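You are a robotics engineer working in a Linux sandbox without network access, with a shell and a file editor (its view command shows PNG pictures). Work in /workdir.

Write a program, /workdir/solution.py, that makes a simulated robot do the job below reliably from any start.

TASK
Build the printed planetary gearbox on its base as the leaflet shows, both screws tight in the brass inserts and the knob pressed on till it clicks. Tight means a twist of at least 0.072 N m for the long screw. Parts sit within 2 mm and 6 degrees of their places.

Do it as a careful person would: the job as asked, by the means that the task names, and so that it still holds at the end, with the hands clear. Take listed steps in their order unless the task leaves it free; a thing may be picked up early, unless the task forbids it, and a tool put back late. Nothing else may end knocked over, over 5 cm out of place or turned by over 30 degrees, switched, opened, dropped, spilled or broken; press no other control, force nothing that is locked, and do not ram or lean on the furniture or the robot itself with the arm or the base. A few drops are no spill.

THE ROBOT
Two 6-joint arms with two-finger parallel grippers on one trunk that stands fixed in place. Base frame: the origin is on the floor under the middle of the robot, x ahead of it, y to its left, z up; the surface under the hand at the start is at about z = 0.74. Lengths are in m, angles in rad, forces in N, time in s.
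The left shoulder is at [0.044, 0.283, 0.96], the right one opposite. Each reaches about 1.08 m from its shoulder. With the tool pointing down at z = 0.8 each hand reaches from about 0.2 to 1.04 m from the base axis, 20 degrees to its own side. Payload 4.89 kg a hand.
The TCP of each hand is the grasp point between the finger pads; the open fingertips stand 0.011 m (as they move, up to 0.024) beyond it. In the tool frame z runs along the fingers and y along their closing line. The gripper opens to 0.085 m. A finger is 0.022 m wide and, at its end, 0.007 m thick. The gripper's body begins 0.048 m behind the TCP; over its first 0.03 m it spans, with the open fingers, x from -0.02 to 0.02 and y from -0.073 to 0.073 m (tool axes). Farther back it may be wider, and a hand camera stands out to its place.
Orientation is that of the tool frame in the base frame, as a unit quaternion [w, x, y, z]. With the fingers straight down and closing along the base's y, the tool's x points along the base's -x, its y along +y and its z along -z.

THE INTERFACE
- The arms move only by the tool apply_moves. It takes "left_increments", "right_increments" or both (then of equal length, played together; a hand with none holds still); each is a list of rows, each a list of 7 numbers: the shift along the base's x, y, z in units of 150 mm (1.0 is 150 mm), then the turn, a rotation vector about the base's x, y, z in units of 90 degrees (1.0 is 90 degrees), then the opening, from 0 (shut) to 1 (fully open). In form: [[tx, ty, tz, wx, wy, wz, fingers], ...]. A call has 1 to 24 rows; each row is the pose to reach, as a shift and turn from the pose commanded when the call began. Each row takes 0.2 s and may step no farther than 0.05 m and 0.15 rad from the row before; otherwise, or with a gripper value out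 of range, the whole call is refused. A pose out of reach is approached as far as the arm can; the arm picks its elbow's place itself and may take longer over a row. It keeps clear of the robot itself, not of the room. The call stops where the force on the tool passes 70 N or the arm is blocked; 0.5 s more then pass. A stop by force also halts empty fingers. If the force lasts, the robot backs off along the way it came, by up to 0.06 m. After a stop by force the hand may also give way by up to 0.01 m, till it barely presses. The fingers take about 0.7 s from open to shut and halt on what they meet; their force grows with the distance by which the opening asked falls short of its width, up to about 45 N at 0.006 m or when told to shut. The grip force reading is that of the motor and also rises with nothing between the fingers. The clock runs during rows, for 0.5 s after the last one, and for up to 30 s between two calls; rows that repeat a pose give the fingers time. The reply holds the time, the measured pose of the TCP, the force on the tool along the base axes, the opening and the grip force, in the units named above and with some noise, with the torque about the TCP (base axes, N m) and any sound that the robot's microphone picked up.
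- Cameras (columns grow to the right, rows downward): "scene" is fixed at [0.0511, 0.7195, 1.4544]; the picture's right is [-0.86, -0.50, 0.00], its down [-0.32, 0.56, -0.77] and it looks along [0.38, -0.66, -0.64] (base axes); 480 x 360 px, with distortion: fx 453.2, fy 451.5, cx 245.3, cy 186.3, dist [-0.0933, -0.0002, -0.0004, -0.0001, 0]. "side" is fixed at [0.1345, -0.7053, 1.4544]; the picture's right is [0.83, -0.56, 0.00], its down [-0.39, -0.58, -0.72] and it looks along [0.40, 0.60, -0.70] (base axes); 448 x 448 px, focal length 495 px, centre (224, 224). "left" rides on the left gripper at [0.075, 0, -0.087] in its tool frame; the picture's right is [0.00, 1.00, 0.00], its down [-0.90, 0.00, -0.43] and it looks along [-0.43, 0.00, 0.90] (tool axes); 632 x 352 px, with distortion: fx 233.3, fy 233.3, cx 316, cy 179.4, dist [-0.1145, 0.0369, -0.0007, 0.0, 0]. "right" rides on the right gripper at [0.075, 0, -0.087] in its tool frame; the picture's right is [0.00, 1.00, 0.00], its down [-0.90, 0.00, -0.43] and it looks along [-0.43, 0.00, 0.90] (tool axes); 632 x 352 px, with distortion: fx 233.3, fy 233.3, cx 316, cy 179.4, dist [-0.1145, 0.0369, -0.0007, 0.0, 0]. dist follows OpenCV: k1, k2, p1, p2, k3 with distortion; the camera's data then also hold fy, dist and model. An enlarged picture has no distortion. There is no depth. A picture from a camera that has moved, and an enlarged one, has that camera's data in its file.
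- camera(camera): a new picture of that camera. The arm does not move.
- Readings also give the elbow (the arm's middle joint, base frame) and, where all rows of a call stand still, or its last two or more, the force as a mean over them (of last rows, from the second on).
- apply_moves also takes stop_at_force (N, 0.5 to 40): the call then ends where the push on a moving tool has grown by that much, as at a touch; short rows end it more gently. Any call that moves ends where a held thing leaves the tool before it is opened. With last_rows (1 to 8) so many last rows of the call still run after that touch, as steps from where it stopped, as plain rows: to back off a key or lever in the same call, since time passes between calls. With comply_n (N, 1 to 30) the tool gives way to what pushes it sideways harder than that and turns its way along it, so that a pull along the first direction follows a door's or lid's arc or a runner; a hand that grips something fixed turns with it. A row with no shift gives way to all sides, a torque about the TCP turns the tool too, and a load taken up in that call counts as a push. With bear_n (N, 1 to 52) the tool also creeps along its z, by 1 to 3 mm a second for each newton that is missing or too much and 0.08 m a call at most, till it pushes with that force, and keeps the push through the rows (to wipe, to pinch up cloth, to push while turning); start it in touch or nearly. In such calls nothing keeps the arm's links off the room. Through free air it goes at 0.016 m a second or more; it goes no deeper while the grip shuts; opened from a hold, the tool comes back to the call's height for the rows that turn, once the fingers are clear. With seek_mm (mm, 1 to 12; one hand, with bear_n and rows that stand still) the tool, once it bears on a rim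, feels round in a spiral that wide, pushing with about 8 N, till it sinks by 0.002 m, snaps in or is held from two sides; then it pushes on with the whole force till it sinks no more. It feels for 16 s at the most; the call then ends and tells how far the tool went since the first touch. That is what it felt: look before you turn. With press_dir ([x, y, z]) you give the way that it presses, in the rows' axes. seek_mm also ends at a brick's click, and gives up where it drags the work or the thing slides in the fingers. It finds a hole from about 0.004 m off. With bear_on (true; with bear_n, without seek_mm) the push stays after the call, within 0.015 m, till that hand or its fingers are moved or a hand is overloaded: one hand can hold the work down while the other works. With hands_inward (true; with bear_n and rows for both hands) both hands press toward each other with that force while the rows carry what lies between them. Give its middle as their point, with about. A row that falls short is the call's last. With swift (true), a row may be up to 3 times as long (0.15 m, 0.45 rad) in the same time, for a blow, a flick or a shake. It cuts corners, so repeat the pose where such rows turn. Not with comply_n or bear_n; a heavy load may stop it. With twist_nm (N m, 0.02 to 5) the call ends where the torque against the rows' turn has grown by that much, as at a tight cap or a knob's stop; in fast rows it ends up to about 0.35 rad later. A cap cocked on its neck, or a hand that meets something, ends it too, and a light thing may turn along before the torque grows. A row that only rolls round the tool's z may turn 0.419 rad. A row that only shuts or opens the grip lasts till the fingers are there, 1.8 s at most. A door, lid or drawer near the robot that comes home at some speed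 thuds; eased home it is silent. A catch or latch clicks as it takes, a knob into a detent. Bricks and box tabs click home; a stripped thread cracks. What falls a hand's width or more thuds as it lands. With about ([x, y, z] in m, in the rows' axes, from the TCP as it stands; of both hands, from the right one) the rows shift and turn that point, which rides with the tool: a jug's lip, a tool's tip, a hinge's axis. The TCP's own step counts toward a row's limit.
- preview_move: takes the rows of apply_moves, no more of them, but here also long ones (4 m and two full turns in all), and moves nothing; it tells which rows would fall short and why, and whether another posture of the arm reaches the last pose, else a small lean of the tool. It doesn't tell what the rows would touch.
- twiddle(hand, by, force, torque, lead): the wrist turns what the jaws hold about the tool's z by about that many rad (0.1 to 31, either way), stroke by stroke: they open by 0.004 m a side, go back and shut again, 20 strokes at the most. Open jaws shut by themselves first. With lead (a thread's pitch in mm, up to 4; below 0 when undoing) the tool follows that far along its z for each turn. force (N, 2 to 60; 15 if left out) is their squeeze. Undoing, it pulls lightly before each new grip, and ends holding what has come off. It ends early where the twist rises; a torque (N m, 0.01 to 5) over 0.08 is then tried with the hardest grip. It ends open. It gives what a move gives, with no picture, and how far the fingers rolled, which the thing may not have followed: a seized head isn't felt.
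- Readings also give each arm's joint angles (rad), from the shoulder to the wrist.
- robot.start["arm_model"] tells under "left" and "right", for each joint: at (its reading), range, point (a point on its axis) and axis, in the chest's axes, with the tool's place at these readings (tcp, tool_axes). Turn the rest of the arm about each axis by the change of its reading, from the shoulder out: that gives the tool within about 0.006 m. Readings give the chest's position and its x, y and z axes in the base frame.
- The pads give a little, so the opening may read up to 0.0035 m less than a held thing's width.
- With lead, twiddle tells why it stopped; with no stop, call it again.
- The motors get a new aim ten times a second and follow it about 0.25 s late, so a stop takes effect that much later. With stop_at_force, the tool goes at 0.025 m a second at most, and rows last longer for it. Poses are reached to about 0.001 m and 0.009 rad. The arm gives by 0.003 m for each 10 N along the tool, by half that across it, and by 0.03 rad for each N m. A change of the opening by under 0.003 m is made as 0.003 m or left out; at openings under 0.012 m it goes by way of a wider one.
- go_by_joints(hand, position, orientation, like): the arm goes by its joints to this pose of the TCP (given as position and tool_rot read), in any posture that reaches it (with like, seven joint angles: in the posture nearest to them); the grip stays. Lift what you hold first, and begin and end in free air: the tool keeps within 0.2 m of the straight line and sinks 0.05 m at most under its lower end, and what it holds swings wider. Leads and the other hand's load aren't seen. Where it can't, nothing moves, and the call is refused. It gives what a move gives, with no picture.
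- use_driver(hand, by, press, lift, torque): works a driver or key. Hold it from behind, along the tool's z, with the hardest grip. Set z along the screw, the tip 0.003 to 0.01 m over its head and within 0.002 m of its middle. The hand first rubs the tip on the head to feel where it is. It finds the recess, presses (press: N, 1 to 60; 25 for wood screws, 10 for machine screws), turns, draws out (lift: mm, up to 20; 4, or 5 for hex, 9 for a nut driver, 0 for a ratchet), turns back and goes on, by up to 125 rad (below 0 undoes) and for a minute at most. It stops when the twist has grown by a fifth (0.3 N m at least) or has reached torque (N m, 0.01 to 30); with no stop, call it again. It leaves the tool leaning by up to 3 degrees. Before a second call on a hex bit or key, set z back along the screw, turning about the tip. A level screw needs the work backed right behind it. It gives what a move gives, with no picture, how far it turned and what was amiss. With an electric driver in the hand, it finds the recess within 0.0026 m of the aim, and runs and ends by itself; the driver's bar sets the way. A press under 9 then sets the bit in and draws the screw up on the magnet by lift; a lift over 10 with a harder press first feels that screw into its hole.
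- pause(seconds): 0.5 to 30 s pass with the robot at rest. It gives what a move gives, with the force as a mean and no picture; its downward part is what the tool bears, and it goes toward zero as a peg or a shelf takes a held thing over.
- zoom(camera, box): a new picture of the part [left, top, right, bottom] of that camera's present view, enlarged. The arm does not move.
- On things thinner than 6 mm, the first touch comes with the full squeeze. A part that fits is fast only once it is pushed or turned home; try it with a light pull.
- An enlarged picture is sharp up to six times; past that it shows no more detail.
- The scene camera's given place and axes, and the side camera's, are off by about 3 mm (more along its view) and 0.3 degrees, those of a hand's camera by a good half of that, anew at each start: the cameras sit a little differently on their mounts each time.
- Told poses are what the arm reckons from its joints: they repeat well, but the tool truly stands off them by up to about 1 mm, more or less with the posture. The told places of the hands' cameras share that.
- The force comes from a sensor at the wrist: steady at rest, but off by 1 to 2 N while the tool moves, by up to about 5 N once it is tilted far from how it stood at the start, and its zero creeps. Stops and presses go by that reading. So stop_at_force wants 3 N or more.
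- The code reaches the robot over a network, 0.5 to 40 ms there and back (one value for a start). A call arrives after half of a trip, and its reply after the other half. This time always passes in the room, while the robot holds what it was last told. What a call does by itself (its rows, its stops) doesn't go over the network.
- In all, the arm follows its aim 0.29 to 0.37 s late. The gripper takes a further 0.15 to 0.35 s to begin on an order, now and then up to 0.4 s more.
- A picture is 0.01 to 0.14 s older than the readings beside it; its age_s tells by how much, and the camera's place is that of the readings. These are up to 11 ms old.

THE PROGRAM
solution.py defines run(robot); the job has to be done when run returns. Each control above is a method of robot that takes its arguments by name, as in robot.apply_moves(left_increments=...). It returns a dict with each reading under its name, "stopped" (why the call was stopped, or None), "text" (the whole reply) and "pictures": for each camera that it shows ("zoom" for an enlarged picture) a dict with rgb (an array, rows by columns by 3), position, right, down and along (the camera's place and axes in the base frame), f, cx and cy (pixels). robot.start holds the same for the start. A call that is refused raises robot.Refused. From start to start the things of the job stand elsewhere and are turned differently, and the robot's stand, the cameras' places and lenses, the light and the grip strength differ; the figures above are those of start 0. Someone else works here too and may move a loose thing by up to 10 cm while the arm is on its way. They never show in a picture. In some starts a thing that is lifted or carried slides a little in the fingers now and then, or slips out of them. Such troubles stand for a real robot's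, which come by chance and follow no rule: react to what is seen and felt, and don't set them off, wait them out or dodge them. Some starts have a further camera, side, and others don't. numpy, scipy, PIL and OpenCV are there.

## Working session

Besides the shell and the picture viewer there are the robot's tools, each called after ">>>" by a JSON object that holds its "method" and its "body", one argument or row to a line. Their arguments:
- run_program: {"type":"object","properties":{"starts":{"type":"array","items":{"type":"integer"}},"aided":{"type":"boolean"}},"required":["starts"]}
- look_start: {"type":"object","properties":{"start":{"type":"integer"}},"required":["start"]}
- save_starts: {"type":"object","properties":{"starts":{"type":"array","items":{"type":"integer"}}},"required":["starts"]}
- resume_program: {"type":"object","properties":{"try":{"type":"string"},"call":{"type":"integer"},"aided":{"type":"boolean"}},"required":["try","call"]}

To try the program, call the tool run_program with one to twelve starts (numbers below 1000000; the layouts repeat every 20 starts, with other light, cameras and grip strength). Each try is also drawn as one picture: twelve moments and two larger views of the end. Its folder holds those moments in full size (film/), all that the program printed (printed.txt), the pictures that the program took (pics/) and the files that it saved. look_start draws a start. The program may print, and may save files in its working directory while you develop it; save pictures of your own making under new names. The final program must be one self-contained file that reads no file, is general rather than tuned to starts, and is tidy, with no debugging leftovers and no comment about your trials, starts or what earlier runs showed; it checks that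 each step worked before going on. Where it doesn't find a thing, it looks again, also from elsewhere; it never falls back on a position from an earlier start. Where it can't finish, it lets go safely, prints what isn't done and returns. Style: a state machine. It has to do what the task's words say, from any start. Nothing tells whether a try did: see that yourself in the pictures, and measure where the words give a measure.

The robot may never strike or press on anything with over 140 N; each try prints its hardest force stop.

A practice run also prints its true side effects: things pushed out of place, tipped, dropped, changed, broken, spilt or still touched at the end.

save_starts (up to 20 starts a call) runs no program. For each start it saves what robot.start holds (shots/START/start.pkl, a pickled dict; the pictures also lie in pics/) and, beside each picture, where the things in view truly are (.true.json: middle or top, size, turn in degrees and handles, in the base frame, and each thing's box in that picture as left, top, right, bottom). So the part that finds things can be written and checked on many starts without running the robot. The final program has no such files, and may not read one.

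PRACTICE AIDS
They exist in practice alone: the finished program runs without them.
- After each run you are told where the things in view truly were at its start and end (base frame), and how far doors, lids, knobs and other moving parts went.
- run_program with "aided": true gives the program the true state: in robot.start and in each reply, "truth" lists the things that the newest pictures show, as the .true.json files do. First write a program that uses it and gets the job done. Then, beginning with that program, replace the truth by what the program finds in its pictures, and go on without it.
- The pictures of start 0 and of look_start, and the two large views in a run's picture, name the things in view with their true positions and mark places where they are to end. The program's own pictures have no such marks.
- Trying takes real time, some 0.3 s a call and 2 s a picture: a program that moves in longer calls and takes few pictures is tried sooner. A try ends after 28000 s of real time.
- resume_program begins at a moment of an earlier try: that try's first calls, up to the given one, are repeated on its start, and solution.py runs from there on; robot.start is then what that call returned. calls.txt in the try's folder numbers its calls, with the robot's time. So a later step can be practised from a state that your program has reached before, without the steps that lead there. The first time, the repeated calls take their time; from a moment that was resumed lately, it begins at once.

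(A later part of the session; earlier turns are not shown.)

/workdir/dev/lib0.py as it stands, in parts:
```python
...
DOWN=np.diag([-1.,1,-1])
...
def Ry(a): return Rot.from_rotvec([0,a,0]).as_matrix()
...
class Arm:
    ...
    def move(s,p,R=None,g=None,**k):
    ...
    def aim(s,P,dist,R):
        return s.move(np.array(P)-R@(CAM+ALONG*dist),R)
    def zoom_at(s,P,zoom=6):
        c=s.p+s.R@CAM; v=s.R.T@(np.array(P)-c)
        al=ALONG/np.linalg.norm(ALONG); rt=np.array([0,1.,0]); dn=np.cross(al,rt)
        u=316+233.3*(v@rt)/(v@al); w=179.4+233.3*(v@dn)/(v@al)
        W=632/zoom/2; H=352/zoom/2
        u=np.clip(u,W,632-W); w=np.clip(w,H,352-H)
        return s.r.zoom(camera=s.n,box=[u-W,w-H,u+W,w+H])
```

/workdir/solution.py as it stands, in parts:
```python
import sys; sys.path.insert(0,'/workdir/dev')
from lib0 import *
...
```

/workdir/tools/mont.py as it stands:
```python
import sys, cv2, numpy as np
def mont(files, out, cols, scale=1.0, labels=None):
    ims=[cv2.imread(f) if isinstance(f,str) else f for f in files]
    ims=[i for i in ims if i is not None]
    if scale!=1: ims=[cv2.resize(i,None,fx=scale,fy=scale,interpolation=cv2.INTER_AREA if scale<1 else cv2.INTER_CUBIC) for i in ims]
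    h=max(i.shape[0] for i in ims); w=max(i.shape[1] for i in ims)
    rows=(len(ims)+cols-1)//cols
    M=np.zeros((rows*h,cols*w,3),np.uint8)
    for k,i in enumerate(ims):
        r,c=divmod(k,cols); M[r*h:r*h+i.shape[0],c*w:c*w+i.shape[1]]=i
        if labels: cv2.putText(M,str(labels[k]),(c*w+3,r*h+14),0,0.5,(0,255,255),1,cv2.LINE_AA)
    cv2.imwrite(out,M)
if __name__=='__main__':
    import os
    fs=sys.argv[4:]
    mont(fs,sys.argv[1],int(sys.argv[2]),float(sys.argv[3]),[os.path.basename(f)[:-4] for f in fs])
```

>>> {"method": "run_program", "body": {
  "starts": [0]
}}

```text
start 0: the program ran to its end; ended at 122 s after 112 calls; force stops 0; side effects: none; picture: runs/006_start0/film.png
truly, at the start (base frame, m): gearbox base middle [0.396, -0.002, 0.755], turned -109.0 degrees; planet gear middle [0.419, 0.369, 0.746], turned -156.0 degrees; planet gear middle [0.328, 0.325, 0.746], turned -124.0 degrees; planet gear middle [0.216, 0.142, 0.746], turned -154.0 degrees; planet gear middle [0.554, -0.005, 0.746], turned -128.0 degrees; planet gear middle [0.492, -0.028, 0.746], turned -65.0 degrees; planet gear middle [0.237, -0.007, 0.746], turned 8.0 degrees; ball bearing middle [0.302, 0.107, 0.756], turned -90.0 degrees; ball bearing middle [0.358, 0.107, 0.756], turned -90.0 degrees; output carrier middle [0.256, -0.088, 0.757], turned 56.0 degrees; middle carrier middle [0.532, -0.257, 0.756], turned -15.0 degrees; sun gear middle [0.454, -0.277, 0.761], turned -143.0 degrees; dowel pin middle [0.321, -0.17, 0.785], turned -81.0 degrees; dowel pin middle [0.326, -0.204, 0.785], turned -81.0 degrees; ring gear middle [0.454, 0.155, 0.752], turned 43.0 degrees; ring gear middle [0.516, 0.252, 0.752], turned -31.0 degrees
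truly, at the end (base frame, m): gearbox base middle [0.396, -0.002, 0.755], turned -109.0 degrees; planet gear middle [0.419, 0.369, 0.746], turned -156.0 degrees; planet gear middle [0.328, 0.325, 0.746], turned -124.0 degrees; planet gear middle [0.216, 0.142, 0.746], turned -154.0 degrees; planet gear middle [0.554, -0.005, 0.746], turned -128.0 degrees; planet gear middle [0.492, -0.028, 0.746], turned -65.0 degrees; planet gear middle [0.237, -0.007, 0.746], turned 8.0 degrees; ball bearing middle [0.302, 0.107, 0.756], turned -90.0 degrees; ball bearing middle [0.358, 0.107, 0.756], turned -90.0 degrees; output carrier middle [0.256, -0.088, 0.757], turned 56.0 degrees; middle carrier middle [0.532, -0.257, 0.756], turned -15.0 degrees; sun gear middle [0.454, -0.277, 0.761], turned -143.0 degrees; dowel pin middle [0.321, -0.17, 0.785], turned -81.0 degrees; dowel pin middle [0.326, -0.204, 0.785], turned -81.0 degrees; ring gear middle [0.454, 0.155, 0.752], turned 43.0 degrees; ring gear middle [0.516, 0.252, 0.752], turned -31.0 degrees
  0.   ] [-0.3, 0.3, -0.3] [0.714, 0.103, 0.0, 1.965, 2.07, 1.571, 0.714]
left 0 0.44 0.2 err [-0.3157  0.3     0.1299] [-0.2157  0.3    -0.1701] [-0.0006 -0.0024  0.0063] [-0.8, 0.0, -1.5] [0.518, 0.485, 0.0, 1.681, 1.78, 1.358, 0.482]
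left 0 0.44 0.3 err [-0.1737  0.5     0.2154] [-0.1737  0.5     0.2154] [-0.0006 -0.0024  0.0063] [-0.8, -0.1, -1.2] [0.518, 0.375, 0.0, 1.559, 1.548, 1.358, 0.482]
left 0 0 0.2 err [0.2 0.6 0.3] [0.3 0.6 0.2] [0.002 0.004 0.004] [0.1, 0.2, 0.3] [0.593, 0.23, 0.0, 2.091, 2.318, 1.569, 0.597]
left 0 0 0.2 err [0.  0.3 0.5] [0.  0.3 0.5] [-0.002  0.     0.004] [0.4, 0.4, 0.0] [0.717, 0.356, 0.0, 1.915, 2.271, 1.569, 0.721]
left 0.8 0 0.2 err [-0.2362  0.8909  0.4   ] [-0.2362  0.8909  0.5   ] [0.0011 0.0026 0.0011] [-0.4, -0.6, 0.0] [0.667, 0.309, 0.0, 1.983, 2.29, 1.569, 1.468]
left 1.57 0 0.2 err [-0.1912  0.5    -0.2   ] [-0.2912  0.5    -0.1   ] [-0.0014  0.0042  0.0036] [-0.3, 0.4, 0.0] [0.661, 0.323, 0.0, 1.963, 2.286, 1.567, 2.236]
left 1.57 0.44 0.2 err [-0.3238  0.5843  0.3299] [-0.5238  0.3843  0.2299] [0.0039 0.0003 0.0022] [0.0, -0.6, -0.3] [0.405, 0.215, 0.0, 2.288, 2.684, 1.171, 2.014]
left 2.2 0 0.2 err [-0.4735  0.5935  0.    ] [-0.5735  0.6935 -0.2   ] [-0.0045 -0.0044  0.0018] [0.2, 0.4, -0.2] [0.653, 0.326, 0.0, 1.962, 2.292, 1.569, 2.855]
left 0 0 0.2 err [-0.4  0.3 -0.1] [-0.3  0.5 -0.1] [-0.006  0.002  0.008] [0.8, 0.1, -0.3] [0.658, 0.291, 0.0, 2.009, 2.302, 1.566, 0.663]
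left -0.8 0 0.2 err [-0.4362  0.6091 -0.4   ] [-0.4362  0.6091 -0.4   ] [-0.0026 -0.0011  0.0033] [-0.1, 0.0, -0.3] [0.642, 0.284, 0.0, 2.021, 2.306, 1.569, -0.152]
left -1.57 0 0.2 err [-0.2912  0.4    -0.3   ] [ 0.0088  0.1    -0.2   ] [-0.      0.0028  0.002 ] [0.2, -0.5, 0.0] [0.63, 0.291, 0.0, 2.011, 2.299, 1.569, -0.937]
left -1.57 0.44 0.2 err [-0.3238  0.2157  0.2299] [-0.4238 -0.0843  0.0299] [-0.0039 -0.0025 -0.0028] [-0.4, 0.4, 0.4] [0.819, 0.524, 0.0, 1.634, 1.831, 1.866, -0.705]
left -2.2 0 0.2 err [-0.6735  0.6065 -0.1   ] [-0.5735  0.5065 -0.2   ] [-0.0036 -0.0018  0.0009] [0.3, -0.4, 0.0] [0.625, 0.3, 0.0, 1.998, 2.302, 1.569, -1.574]
left 0 0 0.2 err [-0.5 -0.1 -0.1] [-0.4  0.  -0.1] [-0.002 -0.004  0.   ] [0.3, 0.0, -0.1] [0.661, 0.293, 0.0, 2.009, 2.304, 1.571, 0.66]
left 0 -0.3 0.22 err [-0.3776  0.7     0.0193] [-0.2776  0.7     0.0193] [ 0.0023  0.0009 -0.0017] [0.5, 0.4, 0.7] [0.815, 0.223, 0.0, 2.19, 2.621, 1.787, 0.792]
dict_keys(['stopped', 'text', '3.77 times; it has an f, cx and cy of its own', 'pictures'])
```

```bash
cd /workdir; cat runs/006_start0/printed.txt; P=runs/006_start0/pics; python3 tools/mont.py v/m.png 6 0.5 $P/*_zoom.png
```

```text
right 0 0 0.2 err [-0.2  1.   0.1] [-0.1  0.9  0.2] [0. 0. 0.] [1.1, -0.7, 0.3] [0.654, 0.288, 0.0, 2.012, 2.302, 1.571, 0.656]
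right 0 0 0.3 err [ 0.  -0.1 -0.8] [ 0.2  0.1 -0.8] [0. 0. 0.] [0.5, -0.1, -0.2] [0.709, 0.099, 0.0, 1.97, 2.07, 1.571, 0.709]
right 0 0.44 0.2 err [-0.1157  0.6    -0.0701] [-0.1157  0.5    -0.2701] [-0.0015 -0.0024  0.0024] [1.3, -0.1, 0.2] [0.515, 0.482, 0.0, 1.686, 1.778, 1.363, 0.471]
right 0 0.44 0.3 err [-0.2737  0.3     0.3154] [-0.0737  0.4     0.1154] [-0.0015 -0.0024  0.0024] [1.1, -0.5, -0.2] [0.515, 0.374, 0.0, 1.562, 1.546, 1.363, 0.471]
right 0 0 0.2 err [0.7 0.7 0.7] [0.5 0.7 0.6] [0.    0.002 0.   ] [-0.5, -0.4, -0.1] [0.712, 0.353, 0.0, 1.918, 2.269, 1.571, 0.712]
right 0 0 0.2 err [-0.3  0.5  0.3] [-0.3  0.8  0.3] [0.    0.002 0.   ] [0.3, 0.3, 0.0] [0.59, 0.225, 0.0, 2.098, 2.323, 1.571, 0.59]
right 0.8 0 0.2 err [ 0.2638  0.1909 -0.2   ] [ 0.1638  0.0909 -0.2   ] [-0.0037 -0.0016 -0.0007] [0.4, 0.0, -0.3] [0.639, 0.281, 0.0, 2.023, 2.302, 1.574, -0.161]
right 1.57 0 0.2 err [0.2088 0.2    0.1   ] [0.1088 0.2    0.    ] [-0.0014 -0.0014 -0.002 ] [-0.3, 0.1, 0.6] [0.625, 0.284, 0.0, 2.018, 2.302, 1.573, -0.942]
right 1.57 0.44 0.2 err [0.1762 0.1843 0.1299] [0.1762 0.0843 0.2299] [ 0.0011 -0.0018  0.0056] [0.1, -0.8, 1.6] [0.813, 0.518, 0.0, 1.644, 1.836, 1.868, -0.712]
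right 2.2 0 0.2 err [-0.0735  0.5935  0.3   ] [-0.1735  0.7935  0.1   ] [ 0.0018 -0.0009  0.0036] [0.9, 0.3, -0.5] [0.621, 0.295, 0.0, 2.004, 2.3, 1.571, -1.581]
right 0 0 0.2 err [-0.4  0.3  0.1] [-0.2  0.2  0.2] [-0.002 -0.004  0.004] [1.0, -1.1, -0.4] [0.656, 0.288, 0.0, 2.016, 2.304, 1.574, 0.651]
right -0.8 0 0.2 err [0.2638 0.6091 0.4   ] [0.2638 0.5091 0.4   ] [0.0008 0.0018 0.0007] [0.5, -0.5, 0.5] [0.661, 0.305, 0.0, 1.99, 2.293, 1.569, 1.461]
right -1.57 0 0.2 err [-0.2912  0.6     0.2   ] [0.0088 0.8    0.2   ] [0.0014 0.0042 0.002 ] [0.6, -0.1, 0.2] [0.658, 0.319, 0.0, 1.969, 2.286, 1.567, 2.225]
right -1.57 0.44 0.2 err [ 0.5762  0.3157 -0.0701] [ 0.4762  0.3157 -0.2701] [-0.0008  0.0028 -0.0002] [1.4, -0.3, -0.4] [0.393, 0.211, 0.0, 2.293, 2.679, 1.164, 1.998]
right -2.2 0 0.2 err [-0.1735  0.6065  0.7   ] [-0.3735  0.2065  0.4   ] [-0.0036 -0.0018  0.0054] [0.5, -0.2, 0.4] [0.649, 0.323, 0.0, 1.963, 2.286, 1.574, 2.847]
right 0 0 0.2 err [0.1 0.1 0.4] [0.1 0.  0.3] [ 0.002 -0.002 -0.006] [1.4, -0.5, 0.0] [0.654, 0.286, 0.0, 2.016, 2.306, 1.571, 0.66]
right 0 -0.3 0.22 err [-0.0776  0.3     0.4193] [-0.0776  0.2     0.2193] [-0.0023 -0.001   0.0017] [0.3, 0.2, 0.3] [0.812, 0.218, 0.0, 2.197, 2.625, 1.787, 0.787]
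left 0 0 0.2 err [-0.3  1.  -0.4] [-0.1  1.1 -0.4] [-0.002 -0.002 -0.002] [0.2, 0.3, 0.1] [0.658, 0.291, 0.0, 2.009, 2.304, 1.571, 0.658]
left 0 0 0.3 err [-0.7  0.8  0.4] [-0.7  0.7  0.4] [-0.002 -0.002  0.   ] [-0.3, 0.3, -0.3] [0.714, 0.103, 0.0, 1.965, 2.07, 1.571, 0.714]
left 0 0.44 0.2 err [-0.3157  0.3     0.1299] [-0.2157  0.3    -0.1701] [-0.0006 -0.0024  0.0063] [-0.8, 0.0, -1.5] [0.518, 0.485, 0.0, 1.681, 1.78, 1.358, 0.482]
left 0 0.44 0.3 err [-0.1737  0.5     0.2154] [-0.1737  0.5     0.2154] [-0.0006 -0.0024  0.0063] [-0.8, -0.1, -1.2] [0.518, 0.375, 0.0, 1.559, 1.548, 1.358, 0.482]
left 0 0 0.2 err [0.2 0.6 0.3] [0.3 0.6 0.2] [0.002 0.004 0.004] [0.1, 0.2, 0.3] [0.593, 0.23, 0.0, 2.091, 2.318, 1.569, 0.597]
left 0 0 0.2 err [0.  0.3 0.5] [0.  0.3 0.5] [-0.002  0.     0.004] [0.4, 0.4, 0.0] [0.717, 0.356, 0.0, 1.915, 2.271, 1.569, 0.721]
left 0.8 0 0.2 err [-0.2362  0.8909  0.4   ] [-0.2362  0.8909  0.5   ] [0.0011 0.0026 0.0011] [-0.4, -0.6, 0.0] [0.667, 0.309, 0.0, 1.983, 2.29, 1.569, 1.468]
left 1.57 0 0.2 err [-0.1912  0.5    -0.2   ] [-0.2912  0.5    -0.1   ] [-0.0014  0.0042  0.0036] [-0.3, 0.4, 0.0] [0.661, 0.323, 0.0, 1.963, 2.286, 1.567, 2.236]
left 1.57 0.44 0.2 err [-0.3238  0.5843  0.3299] [-0.5238  0.3843  0.2299] [0.0039 0.0003 0.0022] [0.0, -0.6, -0.3] [0.405, 0.215, 0.0, 2.288, 2.684, 1.171, 2.014]
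left 2.2 0 0.2 err [-0.4735  0.5935  0.    ] [-0.5735  0.6935 -0.2   ] [-0.0045 -0.0044  0.0018] [0.2, 0.4, -0.2] [0.653, 0.326, 0.0, 1.962, 2.292, 1.569, 2.855]
left 0 0 0.2 err [-0.4  0.3 -0.1] [-0.3  0.5 -0.1] [-0.006  0.002  0.008] [0.8, 0.1, -0.3] [0.658, 0.291, 0.0, 2.009, 2.302, 1.566, 0.663]
left -0.8 0 0.2 err [-0.4362  0.6091 -0.4   ] [-0.4362  0.6091 -0.4   ] [-0.0026 -0.0011  0.0033] [-0.1, 0.0, -0.3] [0.642, 0.284, 0.0, 2.021, 2.306, 1.569, -0.152]
left -1.57 0 0.2 err [-0.2912  0.4    -0.3   ] [ 0.0088  0.1    -0.2   ] [-0.      0.0028  0.002 ] [0.2, -0.5, 0.0] [0.63, 0.291, 0.0, 2.011, 2.299, 1.569, -0.937]
left -1.57 0.44 0.2 err [-0.3238  0.2157  0.2299] [-0.4238 -0.0843  0.0299] [-0.0039 -0.0025 -0.0028] [-0.4, 0.4, 0.4] [0.819, 0.524, 0.0, 1.634, 1.831, 1.866, -0.705]
left -2.2 0 0.2 err [-0.6735  0.6065 -0.1   ] [-0.5735  0.5065 -0.2   ] [-0.0036 -0.0018  0.0009] [0.3, -0.4, 0.0] [0.625, 0.3, 0.0, 1.998, 2.302, 1.569, -1.574]
left 0 0 0.2 err [-0.5 -0.1 -0.1] [-0.4  0.  -0.1] [-0.002 -0.004  0.   ] [0.3, 0.0, -0.1] [0.661, 0.293, 0.0, 2.009, 2.304, 1.571, 0.66]
left 0 -0.3 0.22 err [-0.3776  0.7     0.0193] [-0.2776  0.7     0.0193] [ 0.0023  0.0009 -0.0017] [0.5, 0.4, 0.7] [0.815, 0.223, 0.0, 2.19, 2.621, 1.787, 0.792]
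dict_keys(['stopped', 'text', '3.77 times; it has an f, cx and cy of its own', 'pictures'])
```

View /workdir/v/m.png

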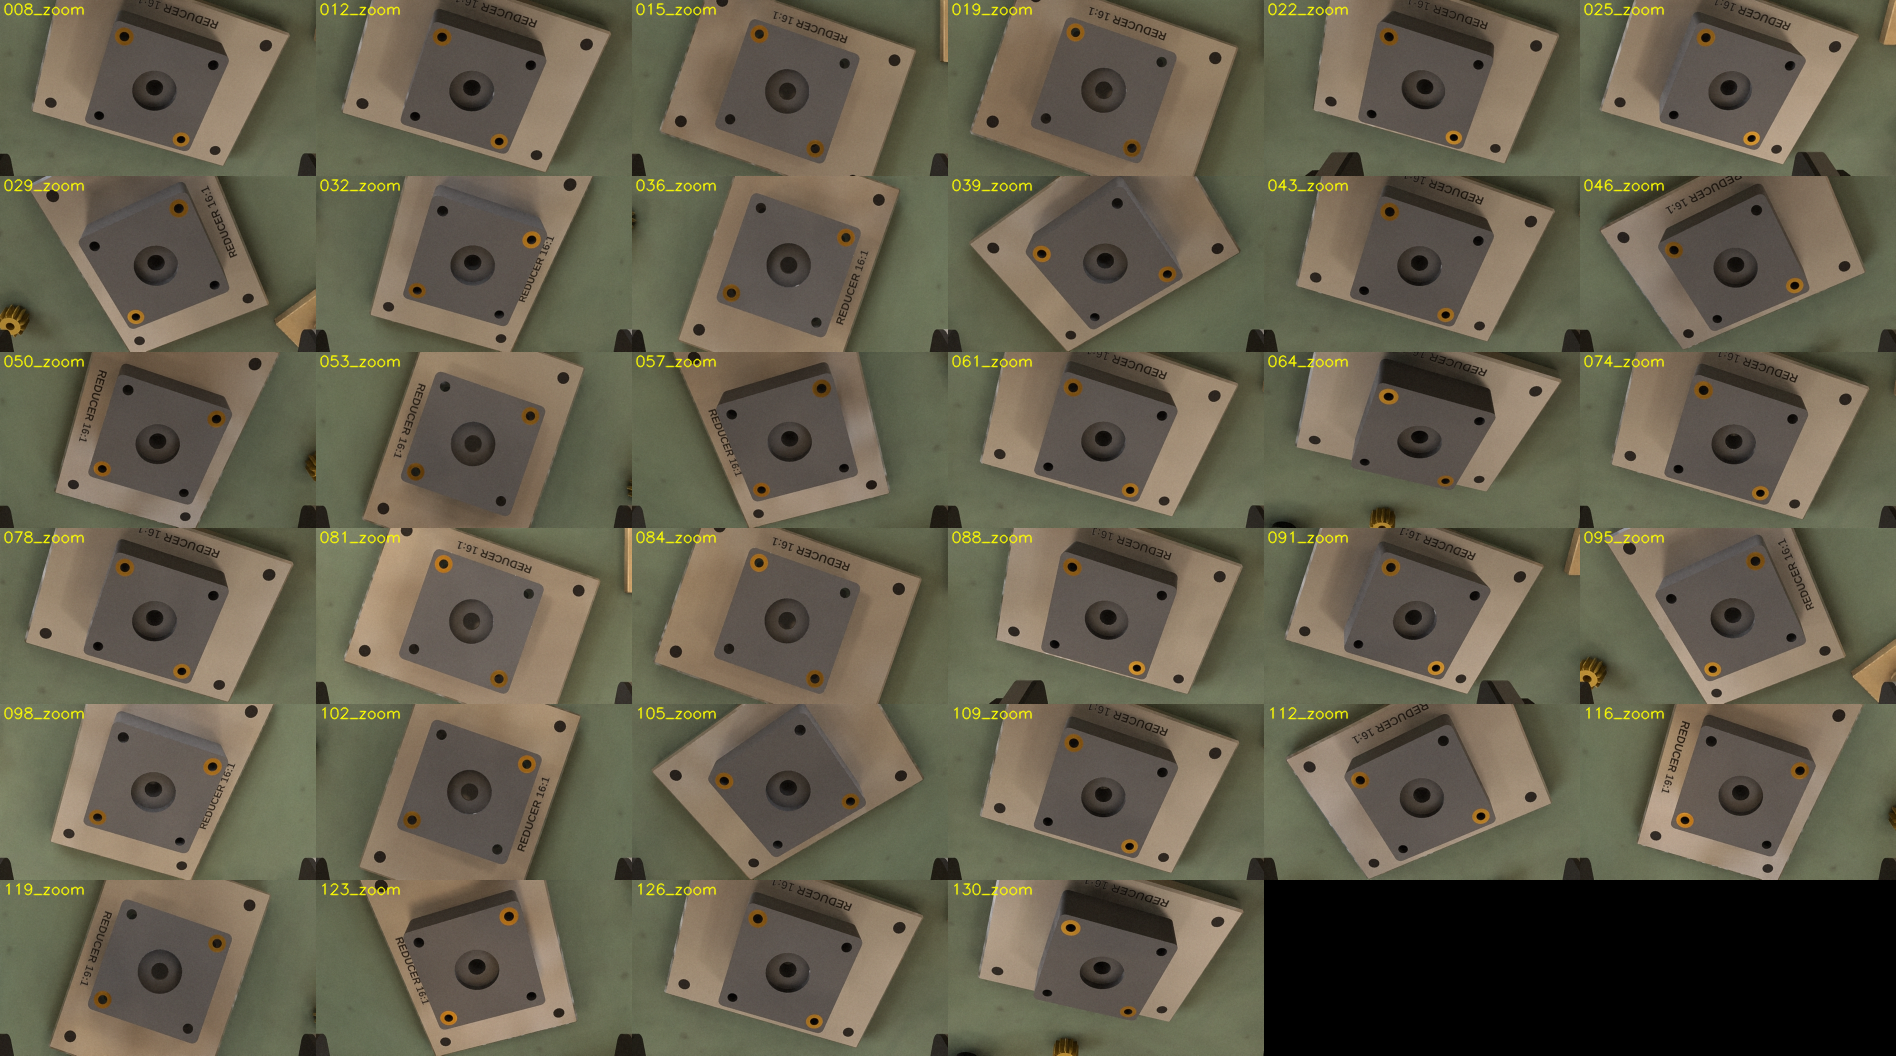

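```bash
cd /workdir; cat > dev/vis0.py <<'E'
import numpy as np, cv2, json, pickle
from scipy.spatial.transform import Rotation as Rot
from scipy.optimize import least_squares
from scipy.ndimage import map_coordinates, gaussian_filter1d
np.set_printoptions(precision=4,suppress=True,linewidth=200)
def rv(w): return Rot.from_rotvec(w).as_matrix()
def Rz(a): return rv([0,0,a])
class View:
    def __init__(s,pic,cal=np.zeros(7)):
        R=np.column_stack([pic['right'],pic['down'],pic['along']]); U,_,V=np.linalg.svd(R); s.R0=U@V; s.c0=np.array(pic['position'])
        s.f=pic['f']; s.pp=np.array([pic['cx'],pic['cy']])-0.5; s.rgb=pic['rgb']; s.set(cal)
        s.img=cv2.GaussianBlur(s.rgb.astype(np.float32),(0,0),0.8)
    def set(s,cal):
        s.R=s.R0@rv(cal[3:6]); s.c=s.c0+s.R0@cal[:3]; s.fs=s.f*(1+cal[6])
    def proj(s,P):
        q=(P-s.c)@s.R; return q[...,:2]/q[...,2:]*s.fs+s.pp
    def back(s,uv,z):
        d=s.R@np.r_[(np.array(uv)-s.pp)/s.fs,1]; return s.c+d*(z-s.c[2])/d[2]
    def ortho(s,C,half,res,z=None,yaw=0):
        g=np.arange(-half,half,res); X,Y=np.meshgrid(g,-g)
        P=np.stack([X,Y,0*X],-1)@Rz(yaw).T+C
        uv=s.proj(P).astype(np.float32)
        return cv2.remap(s.rgb,uv[...,0],uv[...,1],cv2.INTER_CUBIC)
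def load(path,cal=np.zeros(7)):
    d=json.load(open(path[:-4]+'.json')); d['rgb']=cv2.imread(path)[:,:,::-1].copy(); return View(d,cal)
def circle(c,r,n=40,a0=0,a1=2*np.pi):
    a=a0+(a1-a0)*(np.arange(n)+.5)/n; N=np.stack([np.cos(a),np.sin(a),0*a],1)
    return np.array(c)+r*N,N
def edges(v,P,N,rng,w=None):
    uv=v.proj(P); T=np.cross([0,0,1.],N)
    t=v.proj(P+1e-4*T)-uv; t/=np.linalg.norm(t,axis=1,keepdims=True); n=np.stack([t[:,1],-t[:,0]],1)
    n*=np.sign(((v.proj(P+1e-4*N)-uv)*n).sum(1))[:,None]
    d=np.arange(-rng-1,rng+1.01,0.5)
    S=uv[:,None]+n[:,None]*d[None,:,None]
    prof=np.stack([map_coordinates(v.img[...,k],[S[...,1],S[...,0]],order=1,cval=np.nan) for k in range(3)],-1)
    g=prof[:,2:]-prof[:,:-2]; d=d[1:-1]
    g=np.linalg.norm(g,axis=-1) if w is None else g@np.array(w,float)
    ok=np.isfinite(g).all(1); g=np.nan_to_num(g)
    k=np.clip(g.argmax(1),1,len(d)-2); i=np.arange(len(k)); a,b,c=g[i,k-1],g[i,k],g[i,k+1]
    off=d[k]+0.5*np.clip(0.5*(a-c)/np.minimum(a-2*b+c,-1e-6),-1,1)
    return uv+n*off[:,None],n,b*ok*(np.abs(off)<rng)
E
cat > dev/ba0.py <<'E'
import sys; sys.path.insert(0,'/workdir/dev')
from vis0 import *
log=pickle.load(open('runs/006_start0/calib.pkl','rb'))
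LUM=(.33,.33,.33); YEL=(-.5,-.2,.7)
def model(g):
    h,rd,rb,ri,rp=g
    return [((h,h,0),rb,YEL),((-h,-h,0),rb,YEL),((h,h,0),ri,LUM),((-h,-h,0),ri,LUM),((h,-h,0),rd,LUM),((-h,h,0),rd,LUM),((0,0,0),rp,LUM)]
for hand in ('right','left'):
    V=[View(l[4]) for l in log if l[0]==hand]
    x=np.r_[np.zeros(7),0.396,-0.002,0.77,np.radians(-109),0.0225,0.0027,0.0045,0.0025,0.0113]
    im=V[2].ortho(x[7:10],0.04,0.0001,yaw=x[10]); cv2.imwrite('v/o.png',im[:,:,::-1])
    def pts(x):
        out=[]
        for c,r,w in model(x[11:16]):
            P,N=circle(c,r,32); R=Rz(x[10]); out.append((P@R.T+x[7:10],N@R.T,w))
        return out
    for it,rng in enumerate([12,8,5,3,2,2]):
        M=[]
        for v in V:
            v.set(x[:7]); M.append([edges(v,P,N,rng,w) for P,N,w in pts(x)])
        def res(x):
            p=pts(x); o=[]
            for v,m in zip(V,M):
                v.set(x[:7])
                o.append(np.concatenate([((v.proj(P)-e)*n).sum(1)*(s>3) for (P,N,w),(e,n,s) in zip(p,m)]))
            return np.concatenate(o)
        r=least_squares(res,x,loss='soft_l1',f_scale=max(0.3,rng/4),x_scale=1e-3); x=r.x
        print(hand,x[:7]*1e3,x[7:10],np.degrees(x[10]),x[11:]*1e3,np.median(abs(r.fun)))
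    for v,m,l in zip(V,M,[l for l in log if l[0]==hand]):
        v.set(x[:7])
        def res1(y):
            xx=x.copy(); xx[7:11]+=y
            return np.concatenate([((v.proj(P)-e)*n).sum(1)*(s>3) for (P,N,w),(e,n,s) in zip(pts(xx),m)])
        r=least_squares(res1,np.zeros(4),loss='soft_l1',f_scale=.3,x_scale=1e-3)
        r2=least_squares(lambda y:res1(np.r_[y[:2],0,y[2]]),np.zeros(3),loss='soft_l1',f_scale=.3,x_scale=1e-3)
        print(r.x*1e3,r2.x*1e3,round(np.median(abs(r.fun)),2))
E
python3 dev/ba0.py
```

```text
right [ 0.5462 -1.6194  1.0776 -0.1947  0.53    2.4957 -1.1506] [ 0.3959 -0.0025  0.7696] -109.00126249415744 [22.5315  1.8938  4.5     2.1932 11.0434] 0.472176689090416
right [ 0.6073 -1.5796  0.9595 -0.0366  0.3295  2.6575 -0.1974] [ 0.3959 -0.0025  0.7697] -109.04438013170335 [22.5172  2.2572  4.5     2.5357 11.1107] 0.20877389020539497
right [ 0.5984 -1.5794  0.9715 -0.0479  0.3707  2.7089 -0.241 ] [ 0.3959 -0.0025  0.7697] -109.04654079879079 [22.5165  2.2575  4.5     2.5364 11.1146] 0.193588352546245
right [ 0.5858 -1.5808  0.9802 -0.071   0.4295  2.6866 -0.2215] [ 0.3959 -0.0025  0.7697] -109.04553412940574 [22.5152  2.2577  4.5     2.5367 11.1164] 0.1872129291203702
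right [ 0.5788 -1.5826  0.9863 -0.0961  0.4695  2.6752 -0.2589] [ 0.3959 -0.0025  0.7697] -109.04539459798029 [22.5156  2.2584  4.5     2.5373 11.119 ] 0.1793557056923839
right [ 0.5786 -1.5835  0.9884 -0.098   0.4701  2.6774 -0.245 ] [ 0.3959 -0.0025  0.7697] -109.04566532739065 [22.5152  2.2582  4.5     2.537  11.1185] 0.1788126943910633
[ 0.0391  0.1608 -0.0172  0.0758] [0.0311 0.1609 0.0749] 0.05
[ 0.0703  0.0605 -0.0499  0.0357] [0.0465 0.0608 0.0368] 0.07
[ 0.0201 -0.091  -0.0277 -0.1671] [ 0.0198 -0.0905 -0.1657] 0.06
[-0.0289 -0.0739  0.0376 -0.1853] [-0.0285 -0.0741 -0.1834] 0.08
[ 0.1513 -0.0239  0.0566  0.2762] [ 0.1771 -0.0368  0.2754] 0.06
[ 0.1028 -0.0378  0.1039  0.0342] [ 0.1509 -0.0166  0.0254] 0.05
[ 0.1367 -0.0754 -0.1272  0.3486] [ 0.0945 -0.1164  0.3372] 0.05
[-0.1499 -0.0008  0.0214 -0.2975] [-0.1498  0.0091 -0.2997] 0.05
[ 0.0898  0.0154 -0.0049 -0.0353] [ 0.0898  0.0154 -0.0353] 0.06
[-0.2068 -0.1446  0.1208 -0.002 ] [-0.2389 -0.1004  0.0125] 0.06
[-0.1184 -0.0952 -0.1873  0.4976] [-0.2053 -0.0943  0.4891] 0.06
[-0.2359 -0.2669  0.1159  0.3282] [-0.1996 -0.3062  0.3401] 0.05
[-0.0075  0.1462  0.0895 -0.1422] [-0.0072  0.1037 -0.1468] 0.06
[ 0.0169  0.0407 -0.0238  0.0059] [ 0.0168  0.0412 -0.001 ] 0.07
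[ 0.0137  0.0299 -0.1012 -0.174 ] [ 0.0415  0.0688 -0.1726] 0.06
[-0.0302  0.1038  0.1779  0.5608] [0.051  0.1023 0.5662] 0.06
[-0.0767  0.1147 -0.015   0.6693] [-0.0901  0.1148  0.6694] 0.07
left [ 0.6604 -1.9364  3.096  -2.1956 -1.1469 -0.8665 -8.8079] [ 0.397  -0.0031  0.7705] -108.99661018794109 [22.5316  2.1108  4.5     2.0645 10.8751] 0.0
left [ 0.5319 -1.638   1.3202 -0.0596 -0.5729  0.858   3.1037] [ 0.3971 -0.0032  0.7704] -109.01209067796897 [22.428   2.2456  4.5     2.525  11.065 ] 0.21374421423114265
left [ 0.5421 -1.66    1.2917 -0.1243 -0.6022  0.8876  3.3504] [ 0.3971 -0.0032  0.7704] -109.01150641093002 [22.4259  2.2535  4.5     2.5318 11.0705] 0.206386460139888
left [ 0.5538 -1.6744  1.3191 -0.1555 -0.6381  0.8924  3.4049] [ 0.3971 -0.0032  0.7704] -109.01141734884263 [22.4223  2.2531  4.5     2.5309 11.0753] 0.20559601759137694
left [ 0.5567 -1.6867  1.3376 -0.1829 -0.6396  0.8937  3.3842] [ 0.3971 -0.0032  0.7704] -109.01062359980021 [22.421   2.2528  4.5     2.5309 11.0773] 0.2035722062409624
left [ 0.5564 -1.6869  1.3387 -0.1835 -0.6389  0.8941  3.3802] [ 0.3971 -0.0032  0.7704] -109.01075856401256 [22.421   2.2528  4.5     2.5308 11.0772] 0.2024509097963775
[-0.115   0.0216 -0.0034  0.2134] [-0.1166  0.0216  0.2133] 0.06
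[-0.2579 -0.0707  0.2853  0.0113] [-0.1213 -0.0745  0.0107] 0.04
[-0.2435  0.2475 -0.1183 -0.3768] [-0.2459  0.2488 -0.3669] 0.06
[ 0.0987  0.049  -0.345  -0.5626] [ 0.0938  0.0519 -0.5457] 0.05
[ 0.1238 -0.1014 -0.1371  0.2221] [ 0.0609 -0.0703  0.2202] 0.05
[ 0.0525 -0.0509 -0.0019  0.0902] [ 0.0516 -0.0513  0.0903] 0.08
[-0.055   0.0552  0.0535  0.1376] [-0.0372  0.0723  0.1311] 0.08
[ 0.0266 -0.1267 -0.1092  0.0706] [ 0.0256 -0.1769  0.0781] 0.06
[-0.0762  0.1488  0.1959 -0.1616] [-0.0749  0.1496 -0.1505] 0.04
[ 0.158   0.1307 -0.0198  0.001 ] [ 0.1629  0.1238 -0.0003] 0.08
[0.101  0.0094 0.047  0.3249] [0.123  0.009  0.3248] 0.05
[-0.1822  0.0673 -0.0133  0.0466] [-0.1866  0.0718  0.0461] 0.06
[ 0.0393 -0.1072  0.1459 -0.4227] [ 0.0412 -0.1765 -0.4029] 0.06
[-0.0912  0.0553 -0.0985 -0.6462] [-0.0921  0.0578 -0.6404] 0.05
[ 0.2417 -0.137   0.1033 -0.5579] [ 0.2137 -0.1765 -0.5672] 0.07
[-0.0409 -0.1335  0.0879  0.1251] [ 0.0008 -0.1346  0.1237] 0.05
[-0.1469  0.1184  0.2442  0.9145] [0.0721 0.1123 0.9486] 0.06
```

View /workdir/v/o.png

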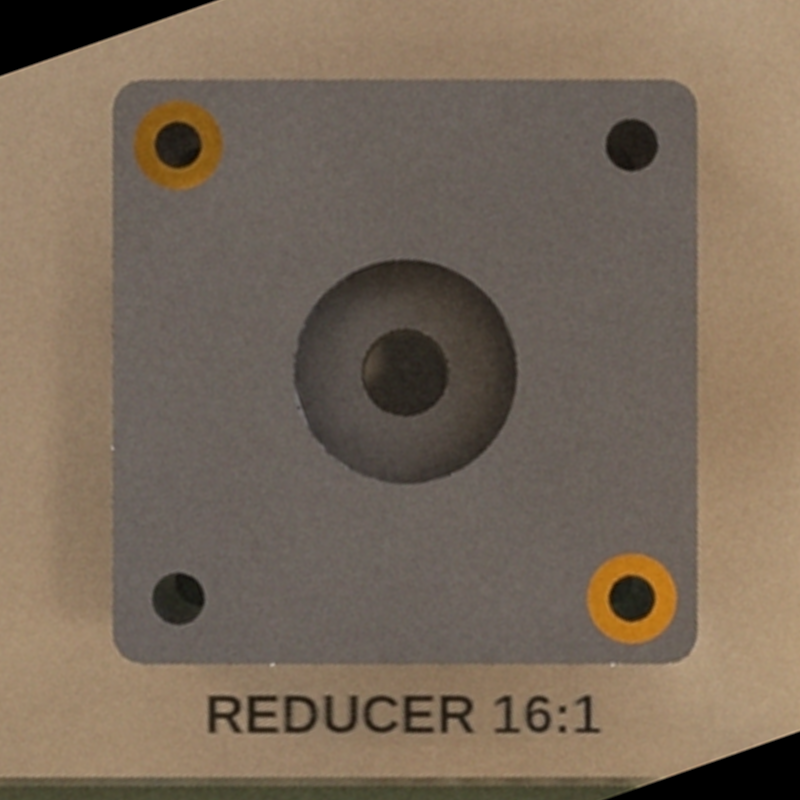

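```bash
cd /workdir; cat > solution.py <<'E'
import sys; sys.path.insert(0,'/workdir/dev')
from lib0 import *
def run(robot):
    L=Arm(robot,'left'); R=Arm(robot,'right')
    L.move([0.45,0.3,1.08],DOWN); R.move([0.45,-0.3,1.1],DOWN)
    R.move([0.42,-0.05,1.0],DOWN)
    R.move([0.42,-0.05,0.86],DOWN)
    def rd(n=4):
        rs=[robot.pause(seconds=0.5) for i in range(n)]
        return np.mean([r['right_position'] for r in rs],0),rs[-1]
    p0=R.p.copy()
    seq=[(0.2*i,0,0) for i in list(range(0,8))+list(range(7,-1,-1))]+[(0,0.2*i,0) for i in list(range(0,8))+list(range(7,-1,-1))]+[(0,0,-2*i) for i in list(range(0,6))+list(range(5,-1,-1))]
    for d in seq:
        R.move(p0+np.array(d)*1e-3); m,r=rd(3)
        print(np.array(d),((m-p0)*1e3).round(2),r['right_tool_rot'],r['right_joint angles'])
    for g in (1,0.7,0.5,0.26,0.1,0):
        r=R.move(R.p,g=g); r=robot.pause(seconds=0.5); print(g,r['right_width'],r['right_finger_force'])
        robot.zoom(camera='right',box=[200,190,432,320])
    R.move([0.42,-0.1,0.95],DOWN,g=0.4)
    L.move([0.42,0.3,1.05],Rz(-1.57)@DOWN)
    L.aim([0.42,-0.1,1.0],0.35,Rz(-1.57)@Ry(-1.0)@DOWN)
    L.zoom_at([0.40,-0.1,1.02],1.6)
    L.zoom_at([0.39,-0.1,0.99],3)
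    R.move([0.42,-0.1,0.95],Rz(1.57)@DOWN,g=0.4)
    L.zoom_at([0.42,-0.1,1.02],1.6)
    L.zoom_at([0.42,-0.1,0.98],3)
    R.move(R.p,g=1)
    L.zoom_at([0.42,-0.1,0.98],3)
    R.move(R.p,g=0)
    L.zoom_at([0.42,-0.1,0.98],3)
E
```

```text
(no output)
```

>>> {"method": "run_program", "body": {
  "starts": [0]
}}

```text
start 0: the program ran to its end; ended at 207 s after 210 calls; force stops 0; side effects: none; picture: runs/007_start0/film.png
truly, at the start (base frame, m): gearbox base middle [0.396, -0.002, 0.755], turned -109.0 degrees; planet gear middle [0.419, 0.369, 0.746], turned -156.0 degrees; planet gear middle [0.328, 0.325, 0.746], turned -124.0 degrees; planet gear middle [0.216, 0.142, 0.746], turned -154.0 degrees; planet gear middle [0.554, -0.005, 0.746], turned -128.0 degrees; planet gear middle [0.492, -0.028, 0.746], turned -65.0 degrees; planet gear middle [0.237, -0.007, 0.746], turned 8.0 degrees; ball bearing middle [0.302, 0.107, 0.756], turned -90.0 degrees; ball bearing middle [0.358, 0.107, 0.756], turned -90.0 degrees; output carrier middle [0.256, -0.088, 0.757], turned 56.0 degrees; middle carrier middle [0.532, -0.257, 0.756], turned -15.0 degrees; sun gear middle [0.454, -0.277, 0.761], turned -143.0 degrees; dowel pin middle [0.321, -0.17, 0.785], turned -81.0 degrees; dowel pin middle [0.326, -0.204, 0.785], turned -81.0 degrees; ring gear middle [0.454, 0.155, 0.752], turned 43.0 degrees; ring gear middle [0.516, 0.252, 0.752], turned -31.0 degrees
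truly, at the end (base frame, m): gearbox base middle [0.396, -0.002, 0.755], turned -109.0 degrees; planet gear middle [0.419, 0.369, 0.746], turned -156.0 degrees; planet gear middle [0.328, 0.325, 0.746], turned -124.0 degrees; planet gear middle [0.216, 0.142, 0.746], turned -154.0 degrees; planet gear middle [0.554, -0.005, 0.746], turned -128.0 degrees; planet gear middle [0.492, -0.028, 0.746], turned -65.0 degrees; planet gear middle [0.237, -0.007, 0.746], turned 8.0 degrees; ball bearing middle [0.302, 0.107, 0.756], turned -90.0 degrees; ball bearing middle [0.358, 0.107, 0.756], turned -90.0 degrees; output carrier middle [0.256, -0.088, 0.757], turned 56.0 degrees; middle carrier middle [0.532, -0.257, 0.756], turned -15.0 degrees; sun gear middle [0.454, -0.277, 0.761], turned -143.0 degrees; dowel pin middle [0.321, -0.17, 0.785], turned -81.0 degrees; dowel pin middle [0.326, -0.204, 0.785], turned -81.0 degrees; ring gear middle [0.454, 0.155, 0.752], turned 43.0 degrees; ring gear middle [0.516, 0.252, 0.752], turned -31.0 degrees
0, 0.0, 1.0, 0.0] [0.538, 0.267, 0.0, 2.054, 2.321, 1.571, 0.539]
[0.  0.8 0. ] [-0.33  0.8  -0.1 ] [0.0, 0.0, 1.0, 0.0] [0.538, 0.267, 0.0, 2.054, 2.321, 1.571, 0.539]
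[0. 1. 0.] [0.7 1.1 0.2] [0.0, 0.0, 1.0, 0.0] [0.538, 0.271, 0.0, 2.053, 2.321, 1.571, 0.539]
[0.  1.2 0. ] [0.7 1.1 0.2] [0.0, 0.0, 1.0, 0.0] [0.538, 0.271, 0.0, 2.053, 2.321, 1.571, 0.539]
[0.  1.4 0. ] [0.1 2.  0.2] [0.0, 0.0, 1.0, 0.0] [0.539, 0.271, 0.0, 2.051, 2.321, 1.571, 0.541]
[0.  1.4 0. ] [0.1 2.  0.2] [0.0, 0.0, 1.0, 0.0] [0.539, 0.271, 0.0, 2.051, 2.321, 1.571, 0.541]
[0.  1.2 0. ] [0.1 2.  0.2] [0.0, 0.0, 1.0, 0.0] [0.539, 0.271, 0.0, 2.051, 2.321, 1.571, 0.541]
[0. 1. 0.] [0.4 1.4 0.2] [0.0, 0.0, 1.0, 0.0] [0.538, 0.271, 0.0, 2.053, 2.321, 1.571, 0.539]
[0.  0.8 0. ] [0.4 1.4 0.2] [0.0, 0.0, 1.0, 0.0] [0.538, 0.271, 0.0, 2.053, 2.321, 1.571, 0.539]
[0.  0.6 0. ] [0.4 1.4 0.2] [0.0, 0.0, 1.0, 0.0] [0.538, 0.271, 0.0, 2.053, 2.321, 1.571, 0.539]
[0.  0.4 0. ] [-0.2  0.6  0.3] [0.0, 0.0, 1.0, 0.0] [0.538, 0.267, 0.0, 2.054, 2.321, 1.571, 0.539]
[0.  0.2 0. ] [-0.2  0.6  0.3] [0.0, 0.0, 1.0, 0.0] [0.538, 0.267, 0.0, 2.054, 2.321, 1.571, 0.539]
[0. 0. 0.] [-0.2  0.6  0.3] [0.0, 0.0, 1.0, 0.0] [0.538, 0.267, 0.0, 2.054, 2.321, 1.571, 0.539]
[0 0 0] [-0.2  0.6  0.3] [0.0, 0.0, 1.0, 0.0] [0.538, 0.267, 0.0, 2.054, 2.321, 1.571, 0.539]
[ 0  0 -2] [ 0.2 -0.3 -1.8] [0.0, 0.0, 1.0, 0.0] [0.536, 0.271, 0.0, 2.058, 2.328, 1.571, 0.538]
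[ 0  0 -4] [ 0.3 -0.  -3.8] [0.0, 0.0, 1.0, 0.0] [0.536, 0.274, 0.0, 2.059, 2.334, 1.571, 0.538]
[ 0  0 -6] [ 0.2 -0.2 -5.8] [0.0, 0.0, 1.0, 0.0] [0.536, 0.278, 0.0, 2.061, 2.339, 1.571, 0.538]
[ 0  0 -8] [ 0.23 -0.1  -7.8 ] [0.0, 0.0, 1.0, 0.0] [0.536, 0.283, 0.0, 2.063, 2.344, 1.571, 0.538]
[  0   0 -10] [ 0.23 -0.2  -9.8 ] [0.0, 0.0, 1.0, 0.0] [0.536, 0.286, 0.0, 2.065, 2.349, 1.571, 0.538]
[  0   0 -10] [ 0.23 -0.2  -9.8 ] [0.0, 0.0, 1.0, 0.0] [0.536, 0.286, 0.0, 2.065, 2.349, 1.571, 0.538]
[ 0  0 -8] [ 0.2 -0.1 -7.7] [0.0, 0.0, 1.0, 0.0] [0.536, 0.281, 0.0, 2.063, 2.344, 1.571, 0.538]
[ 0  0 -6] [ 0.  -0.3 -5.9] [0.0, 0.0, 1.0, 0.0] [0.536, 0.278, 0.0, 2.061, 2.339, 1.571, 0.538]
[ 0  0 -4] [ 0.  -0.3 -3.8] [0.0, 0.0, 1.0, 0.0] [0.536, 0.274, 0.0, 2.059, 2.334, 1.571, 0.538]
[ 0  0 -2] [ 0.2  -0.2  -1.73] [0.0, 0.0, 1.0, 0.0] [0.536, 0.271, 0.0, 2.058, 2.328, 1.571, 0.538]
[0 0 0] [-0.1  -0.1   0.47] [0.0, 0.0, 1.0, 0.0] [0.536, 0.267, 0.0, 2.056, 2.321, 1.571, 0.538]
1 0.0852 0.1
0.7 0.0592 0.1
0.5 0.0424 0.1
0.26 0.0224 0.1
0.1 0.0084 0.1
0 0.0 36.7
```

```bash
cd /workdir; head -32 runs/007_start0/printed.txt; P=runs/007_start0/pics; python3 tools/mont.py v/m.png 3 1 $P/*_zoom.png
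```

```text
[0. 0. 0.] [0.1 0.4 0. ] [0.0, 0.0, 1.0, 0.0] [0.538, 0.269, 0.0, 2.054, 2.323, 1.571, 0.538]
[0.2 0.  0. ] [0.1 0.4 0. ] [0.0, 0.0, 1.0, 0.0] [0.538, 0.269, 0.0, 2.054, 2.323, 1.571, 0.538]
[0.4 0.  0. ] [0.1 0.4 0. ] [0.0, 0.0, 1.0, 0.0] [0.538, 0.269, 0.0, 2.054, 2.323, 1.571, 0.538]
[0.6 0.  0. ] [0.1 0.4 0. ] [0.0, 0.0, 1.0, 0.0] [0.538, 0.269, 0.0, 2.054, 2.323, 1.571, 0.538]
[0.8 0.  0. ] [1.2  0.13 0.3 ] [0.0, 0.0, 1.0, 0.0] [0.536, 0.269, 0.0, 2.053, 2.321, 1.571, 0.536]
[1. 0. 0.] [1.17 0.13 0.3 ] [0.0, 0.0, 1.0, 0.0] [0.536, 0.269, 0.0, 2.053, 2.321, 1.571, 0.536]
[1.2 0.  0. ] [1.1 0.2 0.3] [0.0, 0.0, 1.0, 0.0] [0.536, 0.269, 0.0, 2.053, 2.321, 1.571, 0.536]
[1.4 0.  0. ] [1.17 0.13 0.3 ] [0.0, 0.0, 1.0, 0.0] [0.536, 0.269, 0.0, 2.053, 2.321, 1.571, 0.536]
[1.4 0.  0. ] [1.2 0.1 0.3] [0.0, 0.0, 1.0, 0.0] [0.536, 0.269, 0.0, 2.053, 2.321, 1.571, 0.536]
[1.2 0.  0. ] [1.2 0.1 0.3] [0.0, 0.0, 1.0, 0.0] [0.536, 0.269, 0.0, 2.053, 2.321, 1.571, 0.536]
[1. 0. 0.] [1.13 0.17 0.3 ] [0.0, 0.0, 1.0, 0.0] [0.536, 0.269, 0.0, 2.053, 2.321, 1.571, 0.536]
[0.8 0.  0. ] [1.1  0.17 0.3 ] [0.0, 0.0, 1.0, 0.0] [0.536, 0.269, 0.0, 2.053, 2.321, 1.571, 0.536]
[0.6 0.  0. ] [1.2 0.1 0.3] [0.0, 0.0, 1.0, 0.0] [0.536, 0.269, 0.0, 2.053, 2.321, 1.571, 0.536]
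[0.4 0.  0. ] [1.17 0.13 0.3 ] [0.0, 0.0, 1.0, 0.0] [0.536, 0.269, 0.0, 2.053, 2.321, 1.571, 0.536]
[0.2 0.  0. ] [ 0.3 -0.3  0.2] [0.0, 0.0, 1.0, 0.0] [0.536, 0.267, 0.0, 2.056, 2.323, 1.571, 0.536]
[0. 0. 0.] [ 0.3 -0.3  0.2] [0.0, 0.0, 1.0, 0.0] [0.536, 0.267, 0.0, 2.056, 2.323, 1.571, 0.536]
[0. 0. 0.] [ 0.3 -0.3  0.2] [0.0, 0.0, 1.0, 0.0] [0.536, 0.267, 0.0, 2.056, 2.323, 1.571, 0.536]
[0.  0.2 0. ] [-0.37  0.8  -0.1 ] [0.0, 0.0, 1.0, 0.0] [0.538, 0.267, 0.0, 2.054, 2.321, 1.571, 0.539]
[0.  0.4 0. ] [-0.4  0.8 -0.1] [0.0, 0.0, 1.0, 0.0] [0.538, 0.267, 0.0, 2.054, 2.321, 1.571, 0.539]
[0.  0.6 0. ] [-0.4  0.8 -0.1] [0.0, 0.0, 1.0, 0.0] [0.538, 0.267, 0.0, 2.054, 2.321, 1.571, 0.539]
[0.  0.8 0. ] [-0.33  0.8  -0.1 ] [0.0, 0.0, 1.0, 0.0] [0.538, 0.267, 0.0, 2.054, 2.321, 1.571, 0.539]
[0. 1. 0.] [0.7 1.1 0.2] [0.0, 0.0, 1.0, 0.0] [0.538, 0.271, 0.0, 2.053, 2.321, 1.571, 0.539]
[0.  1.2 0. ] [0.7 1.1 0.2] [0.0, 0.0, 1.0, 0.0] [0.538, 0.271, 0.0, 2.053, 2.321, 1.571, 0.539]
[0.  1.4 0. ] [0.1 2.  0.2] [0.0, 0.0, 1.0, 0.0] [0.539, 0.271, 0.0, 2.051, 2.321, 1.571, 0.541]
[0.  1.4 0. ] [0.1 2.  0.2] [0.0, 0.0, 1.0, 0.0] [0.539, 0.271, 0.0, 2.051, 2.321, 1.571, 0.541]
[0.  1.2 0. ] [0.1 2.  0.2] [0.0, 0.0, 1.0, 0.0] [0.539, 0.271, 0.0, 2.051, 2.321, 1.571, 0.541]
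[0. 1. 0.] [0.4 1.4 0.2] [0.0, 0.0, 1.0, 0.0] [0.538, 0.271, 0.0, 2.053, 2.321, 1.571, 0.539]
[0.  0.8 0. ] [0.4 1.4 0.2] [0.0, 0.0, 1.0, 0.0] [0.538, 0.271, 0.0, 2.053, 2.321, 1.571, 0.539]
[0.  0.6 0. ] [0.4 1.4 0.2] [0.0, 0.0, 1.0, 0.0] [0.538, 0.271, 0.0, 2.053, 2.321, 1.571, 0.539]
[0.  0.4 0. ] [-0.2  0.6  0.3] [0.0, 0.0, 1.0, 0.0] [0.538, 0.267, 0.0, 2.054, 2.321, 1.571, 0.539]
[0.  0.2 0. ] [-0.2  0.6  0.3] [0.0, 0.0, 1.0, 0.0] [0.538, 0.267, 0.0, 2.054, 2.321, 1.571, 0.539]
[0. 0. 0.] [-0.2  0.6  0.3] [0.0, 0.0, 1.0, 0.0] [0.538, 0.267, 0.0, 2.054, 2.321, 1.571, 0.539]
```

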